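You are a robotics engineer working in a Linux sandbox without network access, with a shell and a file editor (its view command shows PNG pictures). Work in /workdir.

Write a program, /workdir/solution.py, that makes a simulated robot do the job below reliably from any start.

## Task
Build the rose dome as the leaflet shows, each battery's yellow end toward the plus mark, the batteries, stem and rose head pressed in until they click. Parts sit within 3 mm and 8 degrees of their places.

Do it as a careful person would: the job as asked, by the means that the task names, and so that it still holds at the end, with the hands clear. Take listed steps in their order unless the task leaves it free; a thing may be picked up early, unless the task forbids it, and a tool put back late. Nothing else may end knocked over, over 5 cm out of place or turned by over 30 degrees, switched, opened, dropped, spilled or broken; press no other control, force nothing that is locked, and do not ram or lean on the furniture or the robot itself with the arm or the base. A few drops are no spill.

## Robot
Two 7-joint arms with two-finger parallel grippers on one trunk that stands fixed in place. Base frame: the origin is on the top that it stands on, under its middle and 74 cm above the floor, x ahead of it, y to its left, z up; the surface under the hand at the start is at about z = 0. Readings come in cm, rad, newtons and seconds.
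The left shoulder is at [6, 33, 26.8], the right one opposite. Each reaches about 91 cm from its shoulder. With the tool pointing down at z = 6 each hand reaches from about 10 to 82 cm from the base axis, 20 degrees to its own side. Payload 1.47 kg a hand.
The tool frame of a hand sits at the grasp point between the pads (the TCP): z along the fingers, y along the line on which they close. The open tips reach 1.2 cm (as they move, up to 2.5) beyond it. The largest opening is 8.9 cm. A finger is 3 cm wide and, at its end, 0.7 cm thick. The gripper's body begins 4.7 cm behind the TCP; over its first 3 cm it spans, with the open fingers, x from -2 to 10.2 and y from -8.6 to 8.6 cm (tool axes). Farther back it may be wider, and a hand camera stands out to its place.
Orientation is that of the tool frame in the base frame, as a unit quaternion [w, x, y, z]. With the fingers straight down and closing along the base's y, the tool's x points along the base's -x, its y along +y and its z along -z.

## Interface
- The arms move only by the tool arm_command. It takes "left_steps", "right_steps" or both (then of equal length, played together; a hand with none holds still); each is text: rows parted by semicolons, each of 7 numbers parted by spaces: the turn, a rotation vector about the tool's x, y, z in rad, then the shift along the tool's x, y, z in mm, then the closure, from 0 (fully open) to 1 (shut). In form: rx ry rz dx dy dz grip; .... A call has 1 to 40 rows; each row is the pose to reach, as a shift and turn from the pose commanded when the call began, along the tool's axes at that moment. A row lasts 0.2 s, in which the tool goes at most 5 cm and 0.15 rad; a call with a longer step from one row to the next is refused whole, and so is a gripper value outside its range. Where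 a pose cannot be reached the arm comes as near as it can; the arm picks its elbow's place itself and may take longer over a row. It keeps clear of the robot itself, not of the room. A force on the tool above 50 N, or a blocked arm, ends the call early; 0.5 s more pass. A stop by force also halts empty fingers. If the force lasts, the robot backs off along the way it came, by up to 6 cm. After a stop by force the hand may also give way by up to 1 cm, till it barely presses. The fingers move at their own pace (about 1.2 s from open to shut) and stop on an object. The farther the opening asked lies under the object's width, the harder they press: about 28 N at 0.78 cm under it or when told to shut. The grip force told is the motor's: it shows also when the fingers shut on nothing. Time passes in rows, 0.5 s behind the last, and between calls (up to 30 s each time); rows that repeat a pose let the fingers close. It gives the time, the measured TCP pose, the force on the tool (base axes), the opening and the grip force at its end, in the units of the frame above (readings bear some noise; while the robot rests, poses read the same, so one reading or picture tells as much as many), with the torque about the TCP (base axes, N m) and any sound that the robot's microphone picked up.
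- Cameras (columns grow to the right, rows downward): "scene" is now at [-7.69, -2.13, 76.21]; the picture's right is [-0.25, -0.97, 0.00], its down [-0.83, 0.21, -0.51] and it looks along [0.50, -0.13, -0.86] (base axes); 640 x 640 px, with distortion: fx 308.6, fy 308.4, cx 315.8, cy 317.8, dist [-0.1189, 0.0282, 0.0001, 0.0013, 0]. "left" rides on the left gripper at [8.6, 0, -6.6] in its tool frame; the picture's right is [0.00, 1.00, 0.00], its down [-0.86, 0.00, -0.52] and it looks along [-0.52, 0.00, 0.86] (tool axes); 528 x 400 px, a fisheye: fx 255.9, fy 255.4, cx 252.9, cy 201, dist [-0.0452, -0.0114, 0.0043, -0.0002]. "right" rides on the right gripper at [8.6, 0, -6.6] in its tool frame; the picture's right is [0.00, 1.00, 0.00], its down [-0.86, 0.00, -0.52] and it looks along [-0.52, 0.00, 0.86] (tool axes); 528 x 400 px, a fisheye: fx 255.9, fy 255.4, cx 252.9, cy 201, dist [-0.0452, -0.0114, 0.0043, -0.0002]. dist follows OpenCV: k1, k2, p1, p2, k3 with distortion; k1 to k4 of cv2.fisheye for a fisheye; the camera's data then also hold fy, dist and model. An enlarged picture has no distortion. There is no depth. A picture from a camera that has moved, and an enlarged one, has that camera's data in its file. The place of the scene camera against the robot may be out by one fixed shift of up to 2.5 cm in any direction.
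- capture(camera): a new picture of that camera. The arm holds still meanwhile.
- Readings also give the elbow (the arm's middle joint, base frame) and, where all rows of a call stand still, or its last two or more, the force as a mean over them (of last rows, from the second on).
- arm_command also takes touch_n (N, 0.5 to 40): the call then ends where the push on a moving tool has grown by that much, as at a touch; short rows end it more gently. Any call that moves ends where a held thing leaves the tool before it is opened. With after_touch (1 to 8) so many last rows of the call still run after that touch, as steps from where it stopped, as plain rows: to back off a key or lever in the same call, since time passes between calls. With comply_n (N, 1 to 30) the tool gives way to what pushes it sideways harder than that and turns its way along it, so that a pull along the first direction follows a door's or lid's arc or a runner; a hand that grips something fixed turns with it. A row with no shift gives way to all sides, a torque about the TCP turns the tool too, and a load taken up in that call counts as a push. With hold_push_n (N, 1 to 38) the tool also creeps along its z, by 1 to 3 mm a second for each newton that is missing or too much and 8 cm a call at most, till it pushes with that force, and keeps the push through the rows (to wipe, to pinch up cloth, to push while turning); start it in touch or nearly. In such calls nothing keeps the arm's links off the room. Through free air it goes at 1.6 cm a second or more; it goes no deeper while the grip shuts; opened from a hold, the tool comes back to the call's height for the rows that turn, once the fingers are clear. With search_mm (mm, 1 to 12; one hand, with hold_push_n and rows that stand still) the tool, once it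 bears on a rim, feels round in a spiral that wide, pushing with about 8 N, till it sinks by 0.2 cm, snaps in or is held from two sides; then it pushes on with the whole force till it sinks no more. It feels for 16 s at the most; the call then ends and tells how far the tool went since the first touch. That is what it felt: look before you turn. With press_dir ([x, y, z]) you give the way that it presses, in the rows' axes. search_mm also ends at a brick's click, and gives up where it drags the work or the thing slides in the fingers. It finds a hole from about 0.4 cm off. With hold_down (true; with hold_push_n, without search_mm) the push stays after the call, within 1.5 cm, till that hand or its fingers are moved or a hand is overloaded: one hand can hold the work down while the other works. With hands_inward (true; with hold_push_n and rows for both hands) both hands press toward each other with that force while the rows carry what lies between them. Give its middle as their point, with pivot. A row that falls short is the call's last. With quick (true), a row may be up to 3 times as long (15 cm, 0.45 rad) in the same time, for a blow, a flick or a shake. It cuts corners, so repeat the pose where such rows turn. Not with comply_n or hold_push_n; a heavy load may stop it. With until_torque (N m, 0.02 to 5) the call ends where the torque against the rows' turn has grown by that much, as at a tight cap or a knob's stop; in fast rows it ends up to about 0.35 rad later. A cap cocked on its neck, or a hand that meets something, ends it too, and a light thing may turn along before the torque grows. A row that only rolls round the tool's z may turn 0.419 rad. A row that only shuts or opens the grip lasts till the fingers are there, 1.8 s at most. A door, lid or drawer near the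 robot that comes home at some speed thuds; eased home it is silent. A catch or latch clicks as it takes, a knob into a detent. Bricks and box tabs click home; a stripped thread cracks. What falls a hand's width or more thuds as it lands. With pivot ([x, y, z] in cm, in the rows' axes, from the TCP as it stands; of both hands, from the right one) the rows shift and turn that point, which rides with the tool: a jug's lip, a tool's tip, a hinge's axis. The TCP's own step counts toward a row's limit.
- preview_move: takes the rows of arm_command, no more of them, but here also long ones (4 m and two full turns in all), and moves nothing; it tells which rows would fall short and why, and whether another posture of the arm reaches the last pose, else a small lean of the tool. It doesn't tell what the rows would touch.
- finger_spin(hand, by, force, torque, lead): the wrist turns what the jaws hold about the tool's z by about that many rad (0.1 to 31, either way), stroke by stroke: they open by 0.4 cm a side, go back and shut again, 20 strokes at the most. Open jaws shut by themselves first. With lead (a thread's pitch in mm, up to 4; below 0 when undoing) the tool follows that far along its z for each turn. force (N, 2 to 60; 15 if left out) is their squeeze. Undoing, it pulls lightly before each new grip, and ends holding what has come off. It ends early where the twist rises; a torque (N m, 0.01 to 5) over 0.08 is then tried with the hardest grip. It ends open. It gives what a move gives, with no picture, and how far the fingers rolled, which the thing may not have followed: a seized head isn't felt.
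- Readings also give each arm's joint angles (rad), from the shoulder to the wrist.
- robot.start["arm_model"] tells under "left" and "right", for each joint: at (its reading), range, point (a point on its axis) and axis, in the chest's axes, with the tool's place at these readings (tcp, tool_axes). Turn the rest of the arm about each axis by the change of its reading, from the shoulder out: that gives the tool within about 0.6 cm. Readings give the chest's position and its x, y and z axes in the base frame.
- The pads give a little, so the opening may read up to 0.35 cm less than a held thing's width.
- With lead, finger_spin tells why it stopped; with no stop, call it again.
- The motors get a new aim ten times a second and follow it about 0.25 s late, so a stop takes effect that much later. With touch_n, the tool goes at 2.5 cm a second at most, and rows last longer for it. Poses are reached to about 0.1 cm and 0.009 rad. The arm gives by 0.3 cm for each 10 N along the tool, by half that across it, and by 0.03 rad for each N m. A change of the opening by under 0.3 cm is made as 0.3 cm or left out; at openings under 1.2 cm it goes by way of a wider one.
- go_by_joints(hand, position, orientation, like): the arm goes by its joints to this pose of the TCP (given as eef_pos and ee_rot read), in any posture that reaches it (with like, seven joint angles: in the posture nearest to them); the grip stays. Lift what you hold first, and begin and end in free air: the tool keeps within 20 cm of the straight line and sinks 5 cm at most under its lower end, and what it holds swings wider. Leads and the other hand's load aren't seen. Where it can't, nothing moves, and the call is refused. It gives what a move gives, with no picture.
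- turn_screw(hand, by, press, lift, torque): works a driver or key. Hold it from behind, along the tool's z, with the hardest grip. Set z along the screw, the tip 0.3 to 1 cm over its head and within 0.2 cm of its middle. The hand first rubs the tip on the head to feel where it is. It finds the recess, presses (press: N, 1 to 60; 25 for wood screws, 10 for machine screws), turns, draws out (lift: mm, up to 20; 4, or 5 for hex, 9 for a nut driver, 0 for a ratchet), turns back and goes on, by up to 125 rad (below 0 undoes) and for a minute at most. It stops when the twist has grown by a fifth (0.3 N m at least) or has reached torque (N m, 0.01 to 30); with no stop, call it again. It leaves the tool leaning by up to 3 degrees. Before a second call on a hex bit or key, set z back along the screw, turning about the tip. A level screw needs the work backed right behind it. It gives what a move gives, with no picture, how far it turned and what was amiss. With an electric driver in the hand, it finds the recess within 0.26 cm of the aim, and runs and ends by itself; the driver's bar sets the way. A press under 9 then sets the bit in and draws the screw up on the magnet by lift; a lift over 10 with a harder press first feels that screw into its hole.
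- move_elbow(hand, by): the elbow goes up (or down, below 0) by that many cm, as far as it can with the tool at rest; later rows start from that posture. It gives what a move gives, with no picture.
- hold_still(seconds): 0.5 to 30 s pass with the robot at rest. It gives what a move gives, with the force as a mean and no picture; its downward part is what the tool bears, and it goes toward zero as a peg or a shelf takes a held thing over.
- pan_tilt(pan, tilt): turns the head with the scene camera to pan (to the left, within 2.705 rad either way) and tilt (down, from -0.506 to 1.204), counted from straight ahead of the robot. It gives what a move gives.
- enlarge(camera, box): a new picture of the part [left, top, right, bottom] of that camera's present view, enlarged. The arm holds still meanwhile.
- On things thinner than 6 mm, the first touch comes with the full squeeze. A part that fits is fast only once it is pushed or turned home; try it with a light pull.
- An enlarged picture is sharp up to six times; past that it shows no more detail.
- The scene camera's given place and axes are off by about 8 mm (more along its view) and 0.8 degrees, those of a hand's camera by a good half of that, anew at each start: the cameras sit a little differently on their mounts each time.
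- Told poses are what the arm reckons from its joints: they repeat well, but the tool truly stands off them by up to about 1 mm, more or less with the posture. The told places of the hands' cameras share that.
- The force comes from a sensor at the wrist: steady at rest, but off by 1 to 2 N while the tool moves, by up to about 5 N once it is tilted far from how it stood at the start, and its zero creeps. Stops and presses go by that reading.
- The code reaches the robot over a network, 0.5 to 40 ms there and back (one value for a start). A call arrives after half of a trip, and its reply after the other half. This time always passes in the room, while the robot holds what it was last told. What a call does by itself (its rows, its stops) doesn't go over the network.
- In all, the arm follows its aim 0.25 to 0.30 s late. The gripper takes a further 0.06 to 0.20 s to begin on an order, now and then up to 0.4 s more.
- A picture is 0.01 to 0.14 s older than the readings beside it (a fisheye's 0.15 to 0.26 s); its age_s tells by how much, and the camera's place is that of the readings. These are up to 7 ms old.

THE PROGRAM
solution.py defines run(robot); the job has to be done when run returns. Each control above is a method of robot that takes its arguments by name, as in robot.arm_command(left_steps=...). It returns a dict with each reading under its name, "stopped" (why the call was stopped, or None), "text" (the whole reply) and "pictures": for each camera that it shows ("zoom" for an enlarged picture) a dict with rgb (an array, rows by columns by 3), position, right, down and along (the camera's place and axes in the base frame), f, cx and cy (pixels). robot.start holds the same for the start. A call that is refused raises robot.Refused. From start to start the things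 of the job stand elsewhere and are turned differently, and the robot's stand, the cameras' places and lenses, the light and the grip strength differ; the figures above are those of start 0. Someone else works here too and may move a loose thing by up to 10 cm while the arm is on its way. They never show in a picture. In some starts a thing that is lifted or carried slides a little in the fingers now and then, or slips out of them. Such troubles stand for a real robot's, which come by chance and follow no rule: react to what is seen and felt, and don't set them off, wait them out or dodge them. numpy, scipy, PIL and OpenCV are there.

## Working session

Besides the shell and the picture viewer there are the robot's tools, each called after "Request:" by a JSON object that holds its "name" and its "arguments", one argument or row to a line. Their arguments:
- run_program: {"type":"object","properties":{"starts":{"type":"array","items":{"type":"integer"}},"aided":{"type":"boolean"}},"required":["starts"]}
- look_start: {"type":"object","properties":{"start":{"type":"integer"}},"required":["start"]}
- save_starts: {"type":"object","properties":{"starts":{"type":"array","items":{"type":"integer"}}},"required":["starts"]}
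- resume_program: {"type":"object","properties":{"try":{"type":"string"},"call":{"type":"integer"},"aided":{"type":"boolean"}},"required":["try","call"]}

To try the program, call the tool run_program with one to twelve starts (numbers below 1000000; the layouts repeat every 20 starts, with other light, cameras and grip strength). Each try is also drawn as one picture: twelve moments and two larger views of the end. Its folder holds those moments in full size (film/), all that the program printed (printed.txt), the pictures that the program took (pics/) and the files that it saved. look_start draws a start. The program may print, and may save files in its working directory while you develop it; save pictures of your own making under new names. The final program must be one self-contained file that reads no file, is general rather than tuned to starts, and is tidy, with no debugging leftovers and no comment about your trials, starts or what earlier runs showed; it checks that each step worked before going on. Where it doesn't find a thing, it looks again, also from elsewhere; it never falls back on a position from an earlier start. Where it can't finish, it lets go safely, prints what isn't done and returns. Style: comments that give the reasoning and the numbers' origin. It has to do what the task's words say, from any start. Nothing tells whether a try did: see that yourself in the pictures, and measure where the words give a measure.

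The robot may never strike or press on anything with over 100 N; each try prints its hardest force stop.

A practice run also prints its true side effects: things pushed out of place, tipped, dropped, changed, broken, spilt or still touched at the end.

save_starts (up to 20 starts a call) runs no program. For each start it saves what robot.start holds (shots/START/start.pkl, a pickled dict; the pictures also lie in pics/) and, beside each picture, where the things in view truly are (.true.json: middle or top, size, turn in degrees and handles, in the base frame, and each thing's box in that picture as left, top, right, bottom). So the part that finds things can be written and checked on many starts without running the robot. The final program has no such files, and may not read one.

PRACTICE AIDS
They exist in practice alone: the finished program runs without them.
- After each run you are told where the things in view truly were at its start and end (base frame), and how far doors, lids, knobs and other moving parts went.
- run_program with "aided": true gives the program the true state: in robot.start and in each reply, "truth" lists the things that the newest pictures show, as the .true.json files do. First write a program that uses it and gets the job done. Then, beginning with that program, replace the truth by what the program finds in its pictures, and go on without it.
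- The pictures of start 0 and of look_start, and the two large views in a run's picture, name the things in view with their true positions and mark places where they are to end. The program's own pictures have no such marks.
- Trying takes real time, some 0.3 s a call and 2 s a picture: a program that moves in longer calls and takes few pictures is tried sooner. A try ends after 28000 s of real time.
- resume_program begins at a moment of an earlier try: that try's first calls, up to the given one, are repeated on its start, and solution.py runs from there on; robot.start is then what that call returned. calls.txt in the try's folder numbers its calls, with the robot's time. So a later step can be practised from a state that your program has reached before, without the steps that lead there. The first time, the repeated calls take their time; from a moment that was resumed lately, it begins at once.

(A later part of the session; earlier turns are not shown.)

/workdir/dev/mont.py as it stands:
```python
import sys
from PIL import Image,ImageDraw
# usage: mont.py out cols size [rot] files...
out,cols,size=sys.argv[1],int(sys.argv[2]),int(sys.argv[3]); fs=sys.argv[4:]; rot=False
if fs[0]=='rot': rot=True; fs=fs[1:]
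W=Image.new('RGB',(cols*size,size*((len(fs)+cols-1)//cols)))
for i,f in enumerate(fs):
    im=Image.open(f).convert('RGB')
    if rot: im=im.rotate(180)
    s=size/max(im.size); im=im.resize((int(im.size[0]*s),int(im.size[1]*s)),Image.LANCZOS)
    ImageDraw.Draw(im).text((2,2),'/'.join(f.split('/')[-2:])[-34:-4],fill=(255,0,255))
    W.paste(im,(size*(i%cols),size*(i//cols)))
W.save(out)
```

Request:
{"name": "run_program", "arguments": {
  "starts": [0,14],
  "aided": true
}}

```text
start 0: the program ran to its end; ended at 38 s after 26 calls; force stops 0; side effects: none; picture: runs/011_start0/film.png
truly, at the start (base frame, cm): marble dome base middle [38.2, -13.1, 3.2], turned 128.0 degrees; moss cover middle [20.2, -30.5, 2.0], turned -97.0 degrees; light ring middle [24.2, 26.2, 0.6], turned -146.0 degrees; large leaf pair middle [15.9, 15.4, 0.9], turned 141.0 degrees; small leaf trio middle [32.8, 6.0, 0.9], turned 101.0 degrees; sepal star middle [36.1, 31.0, 1.6], turned 112.0 degrees; clear dome middle [43.4, -43.6, 10.4], turned 69.0 degrees; satin bow middle [27.1, -57.3, 1.4], turned 65.0 degrees; battery middle [20.9, -14.4, 0.7], turned 47.0 degrees; battery middle [9.6, 3.4, 0.7], turned 90.0 degrees; rose stem middle [43.7, 31.6, 5.1], turned -87.0 degrees; silk rose head middle [15.5, -4.8, 2.0], turned 95.0 degrees; leaflet middle [63.3, -15.8, 13.3], turned -89.0 degrees; floral foam block middle [68.0, -60.8, 5.5], turned -99.0 degrees; peg board middle [40.2, 22.9, 1.4], turned -87.0 degrees; floral foam block middle [68.8, -70.0, 5.5], turned -86.0 degrees
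truly, at the end (base frame, cm): marble dome base middle [38.2, -13.1, 3.2], turned 128.0 degrees; moss cover middle [20.2, -30.5, 2.0], turned -97.0 degrees; light ring middle [24.2, 26.2, 0.6], turned -146.0 degrees; large leaf pair middle [15.9, 15.4, 0.9], turned 141.0 degrees; small leaf trio middle [32.8, 6.0, 0.9], turned 101.0 degrees; sepal star middle [36.1, 31.0, 1.6], turned 112.0 degrees; clear dome middle [43.4, -43.6, 10.4], turned 69.0 degrees; satin bow middle [27.1, -57.3, 1.4], turned 65.0 degrees; battery middle [20.9, -14.4, 0.7], turned 47.0 degrees; battery middle [9.6, 3.4, 0.7], turned 90.0 degrees; rose stem middle [43.7, 31.6, 5.1], turned -87.0 degrees; silk rose head middle [15.5, -4.8, 2.0], turned 95.0 degrees

start 14: the program ran to its end; ended at 38 s after 26 calls; force stops 0; side effects: none; picture: runs/011_start14/film.png
truly, at the start (base frame, cm): marble dome base middle [15.1, 9.7, 3.2], turned 17.0 degrees; moss cover middle [34.8, -6.0, 2.0], turned -174.0 degrees; light ring middle [28.6, 8.4, 0.6], turned 102.0 degrees; large leaf pair middle [36.3, 19.0, 0.9], turned -160.0 degrees; small leaf trio middle [20.0, 47.8, 0.9], turned 122.0 degrees; sepal star middle [15.7, 37.0, 0.6], turned -115.0 degrees; clear dome middle [44.6, -28.9, 10.4], turned -122.0 degrees; satin bow middle [21.0, -28.6, 1.4], turned -7.0 degrees; battery middle [18.8, -12.4, 0.7], turned 117.0 degrees; battery middle [38.6, 6.8, 0.7], turned -173.0 degrees; rose stem middle [43.6, 51.2, 5.1], turned -94.0 degrees; silk rose head middle [29.0, 34.5, 2.7], turned -147.0 degrees; leaflet middle [60.3, 6.1, 13.3], turned -89.0 degrees; battery rest middle [22.6, 27.9, 0.6], turned -94.0 degrees; peg board middle [39.1, 42.9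, 1.4], turned -94.0 degrees
truly, at the end (base frame, cm): marble dome base middle [15.1, 9.7, 3.2], turned 17.0 degrees; moss cover middle [34.8, -6.0, 2.0], turned -174.0 degrees; light ring middle [28.6, 8.4, 0.6], turned 102.0 degrees; large leaf pair middle [36.3, 19.0, 0.9], turned -160.0 degrees; small leaf trio middle [20.0, 47.8, 0.9], turned 122.0 degrees; sepal star middle [15.7, 37.0, 0.6], turned -115.0 degrees; clear dome middle [44.6, -28.9, 10.4], turned -122.0 degrees; satin bow middle [21.0, -28.6, 1.4], turned -7.0 degrees; battery middle [18.8, -12.4, 0.7], turned 117.0 degrees; battery middle [38.6, 6.8, 0.7], turned -173.0 degrees; rose stem middle [43.6, 51.2, 5.1], turned -94.0 degrees; silk rose head middle [29.0, 34.5, 2.7], turned -147.0 degrees
```

```bash
cd /workdir; d=$(ls -d runs/*start0 | tail -1); cat $d/log.txt | cut -c1-300;  python3 dev/mont.py /tmp/a.png 4 400 $d/w?.png
```

```text
park 5 [-1.752 -0.176 -0.049  1.796 -0.01   1.522  2.52 ]
w0 True [-0.436 -0.065 -0.017  1.475  0.305  1.705 -1.449] 7.8
w1 True [-0.88  -0.351 -0.108  1.688  0.152  2.053 -2.492] 10.0
w2 True [ 0.644 -0.401 -0.003  1.765  0.293  1.892 -1.897] 14.3
True
park 14 [-1.728 -0.178 -0.075  1.794 -0.007  1.524 -2.585]
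w3 True [ 0.712 -0.297 -0.009  1.768 -0.054  1.37   0.185] 30.1
w4 True [-0.035 -0.628 -0.045  2.012 -0.002  1.454 -0.079] 32.7
w5 True [-0.431 -1.04   0.003  2.168 -0.173  1.765  0.562] 35.2
w6 True [ 0.648 -0.902 -0.089  2.073  0.246  1.936 -1.412] 38.4
```

View /tmp/a.png

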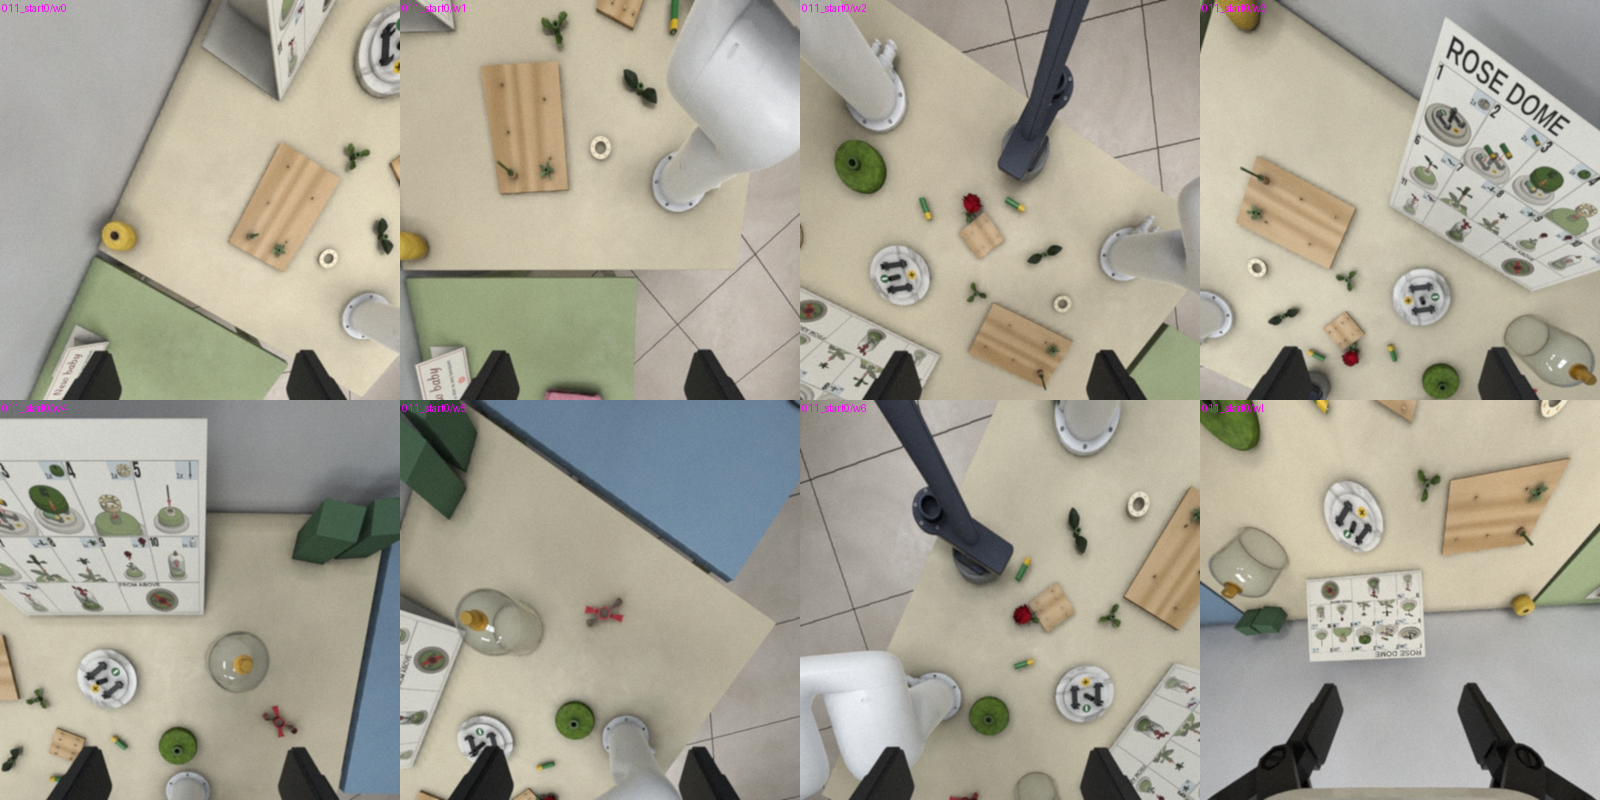

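```bash
cd /workdir; ls; ls dev runs; wc -l dev/*.py
```

```text
dev
pics
runs
shots
solution.py
start0
dev:
a_geom.py
b_arm.py
c_cam.py
cal0.py
d_parts.py
dims.py
lib0.py
mkx.sh
mont.py
truth.py
x_exp.py
xlib.py

runs:
002_start2
003_start2
004_start1
005_start2
006_start2
007_start10
008_start10
009_start11
010_start11
011_start0
011_start14
  115 dev/a_geom.py
  390 dev/b_arm.py
  243 dev/c_cam.py
   30 dev/cal0.py
   20 dev/d_parts.py
   23 dev/dims.py
   63 dev/lib0.py
   13 dev/mont.py
    7 dev/truth.py
   82 dev/x_exp.py
  850 dev/xlib.py
 1836 total
```

```bash
cd /workdir; cat dev/a_geom.py dev/b_arm.py
```

```text
from functools import cached_property

import cv2
import numpy as np
from scipy import ndimage
from scipy.optimize import least_squares
from scipy.sparse.csgraph import dijkstra
from scipy.spatial.transform import Rotation

# ---------------------------------------------------------------- geometry

X, Y, UP = np.eye(3)
TURN = 2 * np.pi


class Trouble(Exception):
    """A step did not work out; the text says what was seen or felt."""


def unit(v):
    v = np.asarray(v, float)
    return v / (np.linalg.norm(v, axis=-1, keepdims=True) + 1e-12)


def length(v):
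    return np.linalg.norm(v, axis=-1)


def rot(vector):
    return Rotation.from_rotvec(vector).as_matrix()


def rotvec(matrix):
    return Rotation.from_matrix(matrix).as_rotvec()


def heading(angle):
    return np.stack([np.cos(angle), np.sin(angle), np.zeros_like(angle)], -1)


def bearing(v):
    return float(np.arctan2(v[1], v[0]))


def wrap(angle, period=TURN):
    return (angle + period / 2) % period - period / 2


def at_height(p, z):
    return np.array([p[0], p[1], z], float)


def between(a, b):
    """The shortest rotation that takes direction a to direction b."""
    a, b = unit(a), unit(b)
    axis = np.cross(a, b)
    if length(axis) < 1e-9:
        axis = np.cross(a, X if abs(a[0]) < 0.9 else Y) * 1e-9
    return rot(unit(axis * 1e6) * np.arctan2(length(axis), a @ b))


def axes_from(z, y):
    """Right-handed axes with the given z, and y as near the given y as can be."""
    z = unit(z)
    y = unit(y - z * (z @ y))
    return np.column_stack([np.cross(y, z), y, z])


def pointing_down(camera_side, lean=0.0):
    """Tool axes: fingers down, the camera on the side with this bearing.

    With lean > 0 the hand leans toward the camera, which then looks more level.
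    """
    return axes_from(-UP, np.cross(-UP, heading(camera_side))) @ rot(-lean * Y)


class Pose:
    """A place (cm) and axes (columns); a * b chains them, a(points) maps points."""

    def __init__(self, p=(0, 0, 0), R=np.eye(3)):
        self.p, self.R = np.array(p, float), np.array(R, float)

    def __mul__(self, other):
        return Pose(self(other.p), self.R @ other.R)

    def __call__(self, points):
        return np.asarray(points, float) @ self.R.T + self.p

    def inverse(self):
        return Pose(-self.R.T @ self.p, self.R.T)

    def shifted(self, by):
        return Pose(self.p + by, self.R)

    def toward(self, other, share):
        return Pose(self.p + share * (other.p - self.p),
                    self.R @ rot(share * rotvec(self.R.T @ other.R)))

    @property
    def axis(self):
        return self.R[:, 2]

    @property
    def yaw(self):
        return bearing((between(self.axis, UP) @ self.R)[:, 0])

    @property
    def tilt(self):
        return float(np.arccos(np.clip(self.R[2, 2], -1, 1)))


def upright(p, yaw=0.0):
    return Pose(p, rot(yaw * UP))


# ---------------------------------------------------------------- the room

def cylinder(middle, radius, top, foot=-5.0):
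    """Distance from points to an upright cylinder."""
    def distance(points):
        out = np.hypot(points[..., 0] - middle[0], points[..., 1] - middle[1]) - radius
        over = np.maximum(points[..., 2] - top, foot - points[..., 2])
        return np.where((out > 0) & (over > 0), np.hypot(out, over), np.maximum(out, over))
    return distance


def block(pose, half):
    """Distance from points to a box with these half sizes about pose."""
    back = pose.inverse()

    def distance(points):
        out = np.abs(back(points)) - half
        return length(np.maximum(out, 0)) + np.minimum(out.max(-1), 0)
    return distance


def balls(spheres):
    """Distance from points to a set of spheres (rows of x, y, z, radius)."""
    def distance(points):
        square = ((points ** 2).sum(-1)[..., None] + (spheres[:, :3] ** 2).sum(-1)
                  - 2 * points @ spheres[:, :3].T)
        return (np.sqrt(np.maximum(square, 0)) - spheres[:, 3]).min(-1)
    return distance


# ---------------------------------------------------------------- the arms

FULL_GAP = 8.88      # opening at closure 0; it falls linearly to 0 at closure 1
FINGER_HALF = 1.55   # half a finger's width


def tip_reach(gap):
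    """How far the tips stand beyond the TCP: they swing on 5.5 cm links, 1.2 open, 2.5 at most."""
    return np.sqrt(5.5 ** 2 - (gap / 2 - 0.9) ** 2) - 3.0


def finger_spheres(gap):
    """Spheres (tool frame) that fill both fingers: 0.7 cm thick at the end, 1.3 cm higher up."""
    tip = tip_reach(gap)
    one = [(x, gap / 2 + 0.35, tip - 0.35, 0.35) for x in (-1.2, -0.4, 0.4, 1.2)]
    one += [(x, gap / 2 + 0.65, tip - back, 0.7) for x in (-0.9, 0.9) for back in (1.6, 2.6, 3.6)]
    one = np.array(one)
    return np.vstack([one, one * [1, -1, 1, 1]])


def body_spheres(gap):
    """Spheres (tool frame) round the knuckles, the gripper's body and the camera on its strut."""
    tip = tip_reach(gap)
    side = np.array([(0, gap / 2 + 1.6, tip - 5.0, 1.7), (0, 0.33 * gap + 4.5, tip - 7.7, 1.7),
                     (0, 3.0, -7.0, 2.8), (0, 2.0, -11.5, 3.9)])
    middle = [(0, 0, -7.0, 2.8), (0, 0, -16.5, 5.0), (9.3, 0, -7.7, 2.5), (6.0, 0, -10.5, 1.5),
              (-4.3, 0, -10.2, 2.8)]
    return np.vstack([side, side * [1, -1, 1, 1], middle])


class Chain:
    """One arm's kinematics, for many postures at once, from the robot's own arm model."""

    def __init__(self, model, chest):
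        self.at = np.array(model["at"])
        self.low, self.high = np.array(model["range"]).T
        self.points = chest(model["point"])
        self.axes = unit(np.array(model["axis"]) @ chest.R.T)
        self.tool = chest * Pose(model["tcp"], Rotation.from_matrix(
            np.array(model["tool_axes"]).T).as_matrix())
        self.cross = np.array([np.cross(np.eye(3), a) for a in self.axes])
        self.shoulder = self.points[0]

    def forward(self, q):
        """TCP places, tool axes, and each joint's point and axis, for postures q (n, 7)."""
        n = len(q)
        R, t = np.tile(np.eye(3), (n, 1, 1)), np.zeros((n, 3))
        points, axes = np.empty((n, 7, 3)), np.empty((n, 7, 3))
        sin, cos = np.sin(q - self.at), np.cos(q - self.at)
        for j, K in enumerate(self.cross):
            points[:, j], axes[:, j] = R @ self.points[j] + t, R @ self.axes[j]
            R = R @ (np.eye(3) + sin[:, j, None, None] * K + (1 - cos[:, j, None, None]) * (K @ K))
            t = points[:, j] - R @ self.points[j]
        return R @ self.tool.p + t, R @ self.tool.R, points, axes

    def pose(self, q):
        p, R = self.forward(q[None])[:2]
        return Pose(p[0], R[0])

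    def solve(self, p, R, q, rounds=25):
        """Damped least squares from postures q to poses (p, R); gives postures and which arrived."""
        q = q.copy()
        for i in range(rounds + 1):
            tcp, tool, points, axes = self.forward(q)
            # 20 cm per rad weighs turns like shifts at about a hand's length.
            error = np.hstack([(p - tcp) / 20, rotvec(R @ tool.transpose(0, 2, 1))])
            if i == rounds:
                return q, length(error) < 0.01
            J = np.concatenate([np.cross(axes, tcp[:, None] - points) / 20, axes], 2)
            gain = np.linalg.solve(J.transpose(0, 2, 1) @ J + 0.003 * np.eye(6), error[..., None])
            step = (J @ gain)[..., 0]
            step *= np.minimum(1, 0.5 / (np.abs(step).max(1, keepdims=True) + 1e-9))
            q = np.clip(q + step, self.low + 0.12, self.high - 0.12)

    def seeds(self, p):
        """Elbow-up postures that face p, with a spread of elbow swings and wrist turns."""
        face = np.sign(self.axes[0, 2]) * bearing(p - self.shoulder)
        return np.array([[face - 0.6 * swing, 0.0, swing, 1.3, wrist, 1.2, roll]
                         for swing, wrist in ((0, 0), (0.9, 0), (-0.9, 0), (0, 1.5), (0, -1.5))
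                         for roll in (-1.6, 1.6)])

    def link_spheres(self, points, axes):
        """Spheres (n, k, 4) round the upper arm (the first four), the forearm and the wrist."""
        shoulder, bend, elbow, wrist, flange = (points[:, j] for j in (1, 2, 3, 4, 6))
        along = axes[:, 4] * np.sign(((wrist - elbow) * axes[:, 4]).sum(1, keepdims=True))
        rows = [(shoulder + (bend - shoulder) * s, 7.0) for s in (0.25, 0.5, 0.75)] + [(elbow, 8.0)]
        rows += [(wrist - along * back, 6.0) for back in (30, 22, 15, 8, 0)]
        rows += [((wrist + flange) / 2, 6.0), (flange, 4.5)]
        return np.stack([np.column_stack([c, np.full(len(c), r)]) for c, r in rows], 1)


def placed(p, R, spheres):
    """Spheres given in a frame, for n poses (p, R) of that frame: (n, k, 4)."""
    centres = spheres[:, :3] @ R.transpose(0, 2, 1) + p[:, None]
    return np.concatenate([centres, np.broadcast_to(spheres[:, 3:], (*centres.shape[:2], 1))], 2)


def room_left(spheres, obstacles):
    """The least free room (n,) between each set of spheres (n, k, 4) and the obstacles."""
    least = np.full(len(spheres), 50.0)
    for distance in obstacles:
        least = np.minimum(least, (distance(spheres[..., :3]) - spheres[..., 3]).min(1))
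    return least


class Hand:
    """One arm with its gripper and camera: plans moves clear of the room and carries them out."""

    def __init__(self, cell, name):
        self.cell, self.robot, self.name = cell, cell.robot, name
        start = cell.robot.start
        chest = Pose(start["chest position"], np.array(start["chest axes"]).T)
        self.chain = Chain(start["arm_model"][name], chest)
        self.aim = self.pose          # the commanded pose, from which rows count
        self.closure = 0.0 if self.reading("finger_force") < 5 else 1.0
        self.load = np.zeros((0, 4))  # spheres round what is held, in the tool frame
        self.mount = Pose()           # the camera's true pose in its told frame
        self.lens = View(start["pictures"][name])
        self.camera = self.pose.inverse() * self.lens.told   # as told, in the tool frame

    def reading(self, what):
        return self.cell.last[f"{self.name}_{what}"]

    @property
    def pose(self):
        w, x, y, z = self.reading("ee_rot")
        return Pose(self.reading("eef_pos"), Rotation.from_quat([x, y, z, w]).as_matrix())

    @property
    def q(self):
        return np.array(self.reading("joint angles"))

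    @property
    def gap(self):
        return self.reading("finger_gap")

    @property
    def force(self):
        return np.array(self.reading("wrist_force"))

    @property
    def other(self):
        return next(hand for hand in self.cell.hands if hand is not self)

    # ---- planning

    def spheres(self):
        """Spheres round the whole arm as it stands."""
        p, R, points, axes = self.chain.forward(self.q[None])
        tool = np.vstack([body_spheres(self.gap), finger_spheres(self.gap)[::3], self.load])
        return np.vstack([self.chain.link_spheres(points, axes)[0], placed(p, R, tool)[0]])

    def room(self, q, gap, load=None, ignore=(), other=True, fingers=True):
        """Free room in cm round the arm, and what it holds, in each of the postures q."""
        p, R, points, axes = self.chain.forward(q)
        links = self.chain.link_spheres(points, axes)
        tool = [body_spheres(gap)]
        if fingers:
            tool += [finger_spheres(gap), self.load if load is None else load]
        tool = placed(p, R, np.vstack(tool))
        around = self.cell.obstacles(ignore) + [self.other.column()]
        if other:
            around.append(balls(self.other.spheres()))
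        far = np.concatenate([links[:, 5:], tool], 1)
        to_upper_arm = length(far[:, 2:, None, :3] - links[:, None, :3, :3]) - far[:, 2:, None, 3] - 6.5
        return np.minimum.reduce([room_left(links[:, :5], around), to_upper_arm.min((1, 2)),
                                  room_left(far, around + [self.column()])])

    def column(self):
        """The arm's own foot and shoulder: 6.5 cm in radius, 7 cm higher than the joint."""
        return cylinder(self.chain.shoulder, 6.5, self.chain.shoulder[2] + 7)

    def postures(self, ways, gap, load=None, ignore=(), other=True, need=0.8):
        """For each way (a list of poses gone through in straight lines): cost and first posture.

        The cost is infinite where no posture follows the way with the needed room to spare.
        It prefers room, joints far from their ends, a plain elbow and a short trip.
        The fingers are checked at the first pose only: later ones are meant to touch things.
        """
        chain = self.chain
        seeds = [np.vstack([chain.seeds(way[0].p), self.q]) for way in ways]
        q, owner = np.vstack(seeds), np.repeat(np.arange(len(ways)), len(seeds[0]))
        room, edge, first = np.full(len(q), 50.0), np.full(len(q), 9.0), q
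        for k in range(len(ways[0])):
            p, R = np.array([way[k].p for way in ways]), np.array([way[k].R for way in ways])
            before = q
            q, ok = chain.solve(p[owner], R[owner], q, 10 if k else 25)
            if k:
                ok &= np.abs(q - before).max(1) < 1.0
            else:
                first = q
            q, first, owner, room, edge = q[ok], first[ok], owner[ok], room[ok], edge[ok]
            if not len(q):
                break
            room = np.minimum(room, self.room(q, gap, load, ignore, other, fingers=k == 0))
            edge = np.minimum(edge, np.minimum(q - chain.low, chain.high - q).min(1))
        cost = (0.6 * np.maximum(0, 4 - room) + 5 * np.maximum(0, 0.45 - edge)
                + 0.5 * np.abs(first[:, 2]) + 0.3 * np.abs(first[:, 4])
                + 1.5 * np.maximum(0, 0.5 - np.abs(first[:, 5]))
                + 0.15 * length((first - self.q) * [1, 1, 1, 1, 1, 1, 0.6]))
        cost[room < need] = np.inf
        costs, best = np.full(len(ways), np.inf), np.zeros((len(ways), 7))
        for i in np.argsort(-cost):
            costs[owner[i]], best[owner[i]] = cost[i], first[i]
        return costs, best

    def route(self, goal, upright_only=False):
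        """Postures to pass on the way to the posture goal, joined by straight joint moves."""
        start, chain = self.q, self.chain
        ends = self.room(np.array([start, goal]), self.gap)
        tool_axis = chain.pose(start).axis

        def free(a, b):
            q = np.linspace(a, b, int(np.abs(b - a).max() / 0.04) + 2)
            p, R = chain.forward(q)[:2]
            # 2.5 cm of room on the way; near an end that has less, as much as it has.
            need = np.minimum.reduce([np.full(len(q), 2.5)] + [
                room - 0.3 + 4 * np.abs(q - end).max(1) for room, end in zip(ends, (start, goal))])
            level = not upright_only or (R[:, :, 2] @ tool_axis).min() > np.cos(0.3)
            return level and bool((self.room(q, self.gap) >= need).all())

        if free(start, goal):
            return [goal]
        # Stations: each end raised, and postures in between raised and drawn in at random.
        random = np.random.default_rng(0)
        lifts = np.array([6.0, 14.0, 24.0])
        share = np.concatenate([np.zeros(3), np.ones(3), random.uniform(0, 1, 70)])
        q = start + share[:, None] * (goal - start)
        q[6:] += random.normal(0, 0.35, (70, 7)) * [1, 0.3, 0.5, 0.3, 0.3, 0.3, 1]
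        p, R = chain.forward(q)[:2]
        p[:, 2] += np.concatenate([lifts, lifts, random.uniform(0, 28, 70)])
        if upright_only:
            R = np.array([between(r[:, 2], tool_axis) @ r for r in R])
        q, ok = chain.solve(p, R, q)
        q = q[ok & (self.room(q, self.gap) > 2.5)]
        nodes = np.vstack([start, goal, q])
        span = length((nodes[:, None] - nodes) * [1.5, 1.5, 1, 1, 0.6, 0.6, 0.4]) + 0.3
        checked = set()
        for _ in range(400):   # shortest path first; an edge is only checked when it is used
            reach, before = dijkstra(span, indices=1, return_predecessors=True)
            if not np.isfinite(reach[0]):
                break
            path = [0]
            while path[-1] != 1:
                path.append(before[path[-1]])
            for a, b in zip(path, path[1:]):
                if (a, b) not in checked and not free(nodes[a], nodes[b]):
                    span[a, b] = span[b, a] = np.inf
                    break
                checked.add((a, b))
            else:
                return list(nodes[path[1:]])
        return None

    # ---- moving

    def travel(self, pose, posture, upright_only=False):
        """Go by joints through free air to pose, in this posture. False if no way is found."""
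        route = self.route(posture, upright_only)
        if route is None:
            return False
        legs = []
        for a, b in zip([self.q] + route, route):
            # Legs that stay near their chord leave the robot no reason to pick its own detour.
            for n in range(1, 9):
                p = self.chain.forward(np.linspace(a, b, 2 * n + 1))[0]
                if (length(p[1::2] - (p[:-1:2] + p[2::2]) / 2).max() < 8
                        and (np.minimum(p[:-1:2, 2], p[2::2, 2]) - p[1::2, 2]).max() < 2.5):
                    break
            legs += list(np.linspace(a, b, n + 1)[1:])
        for q in legs:
            to = pose if q is legs[-1] else self.chain.pose(q)
            x, y, z, w = Rotation.from_matrix(to.R).as_quat()
            try:
                self.cell.last = self.robot.go_by_joints(
                    hand=self.name, position=[float(v) for v in to.p],
                    orientation=[float(v) for v in (w, x, y, z)], like=[float(v) for v in q])
            except self.robot.Refused as refusal:
                log("refused", self.name, refusal)
                return False
            self.aim = to
            if self.cell.last["stopped"] or length(self.pose.p - to.p) > 0.6:
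                log("travel stopped", self.name, self.cell.last["stopped"], self.pose.p, to.p)
                self.aim = self.pose
                return False
        return True

    def rows(self, poses):
        back = self.aim.inverse()
        steps = [back * pose for pose in poses]
        return ";".join(" ".join(f"{v:.4f}" for v in (*rotvec(s.R), *(10 * s.p), self.closure))
                        for s in steps)

    def send(self, poses, **options):
        self.cell.last = self.robot.arm_command(**{f"{self.name}_steps": self.rows(poses)}, **options)
        stopped = self.cell.last["stopped"]
        # After a stop, a push or a row that fell short, the robot counts from where the tool is.
        lost = length(self.pose.p - poses[-1].p) > 0.5
        self.aim = self.pose if stopped or lost or "hold_push_n" in options else poses[-1]
        return stopped or (lost and "hold_push_n" not in options and "fell short") or None

    def steps_to(self, pose, step):
        turn = length(rotvec(self.aim.R.T @ pose.R))
        n = int(np.ceil(max(length(pose.p - self.aim.p) / step, turn / 0.12, 1)))
        return [self.aim.toward(pose, i / n) for i in range(1, n + 1)]

    def line(self, pose, step=2.5, **options):
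        """Move straight to pose, step cm a row; gives why it stopped early, or None."""
        poses = self.steps_to(pose, step)
        for i in range(0, len(poses), 40):
            stopped = self.send(poses[i:i + 40], **options)
            if stopped:
                return stopped
        return None

    def set_gap(self, gap):
        self.closure = float(np.clip(1 - gap / FULL_GAP, 0, 1))
        return self.send([self.aim])

    # ---- looking

    def shot(self, point, radius):
        """An enlarged picture of what lies within radius cm of point."""
        tool = self.pose
        camera = tool * self.camera * self.mount
        middle = self.lens.pixels(point, camera)
        # Six times is the most that an enlargement gains.
        half = max(self.lens.focal[0] * np.arctan(radius / length(point - camera.p)), self.lens.size[0] / 12)
        half = min(half, self.lens.size[1] / 2)
        middle = np.clip(middle, half, self.lens.size - half)
        reply = self.robot.enlarge(camera=self.name, box=[int(v) for v in (*(middle - half), *(middle + half))])
        self.cell.zoomreply = reply
        return View(reply["pictures"]["zoom"], self.mount, tool, self.gap)

    def viewing_pose(self, eye, point, roll):
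        """The tool pose with the camera at eye and point 14 degrees above the picture's middle,
        where the fingers are least in the way. With roll 0 the gripper is beyond or over the camera."""
        along = unit(point - eye)
        right = np.cross(UP, along) if length(along[:2]) > 0.01 else Y
        looking = axes_from(along, np.cross(along, right)) @ rot(roll * UP) @ rot(-0.24 * X)
        return Pose(eye, looking) * self.camera.inverse()

    def go(self, ways, extra=0.0, **how):
        """Travel to the start of the best of these ways; gives its number, or None."""
        costs, postures = self.postures(ways, self.gap, **how)
        costs = costs + extra
        for i in np.argsort(costs)[:6]:
            if np.isfinite(costs[i]) and self.travel(ways[i][0], postures[i]):
                return i
        return None

    def go_look(self, eyes, point, extra=0.0):
        """Bring the camera to one of the places eyes, aimed at point."""
        rolls = np.arange(12) * TURN / 12
        ways = [[self.viewing_pose(eye, point, roll)] for eye in eyes for roll in rolls]
        leaning = np.array([1 + way[0].axis[2] for way in ways])
        extra = np.repeat(np.broadcast_to(extra, len(eyes)), len(rolls))
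        return self.go(ways, extra + 1.5 * leaning, need=1.5) is not None
```

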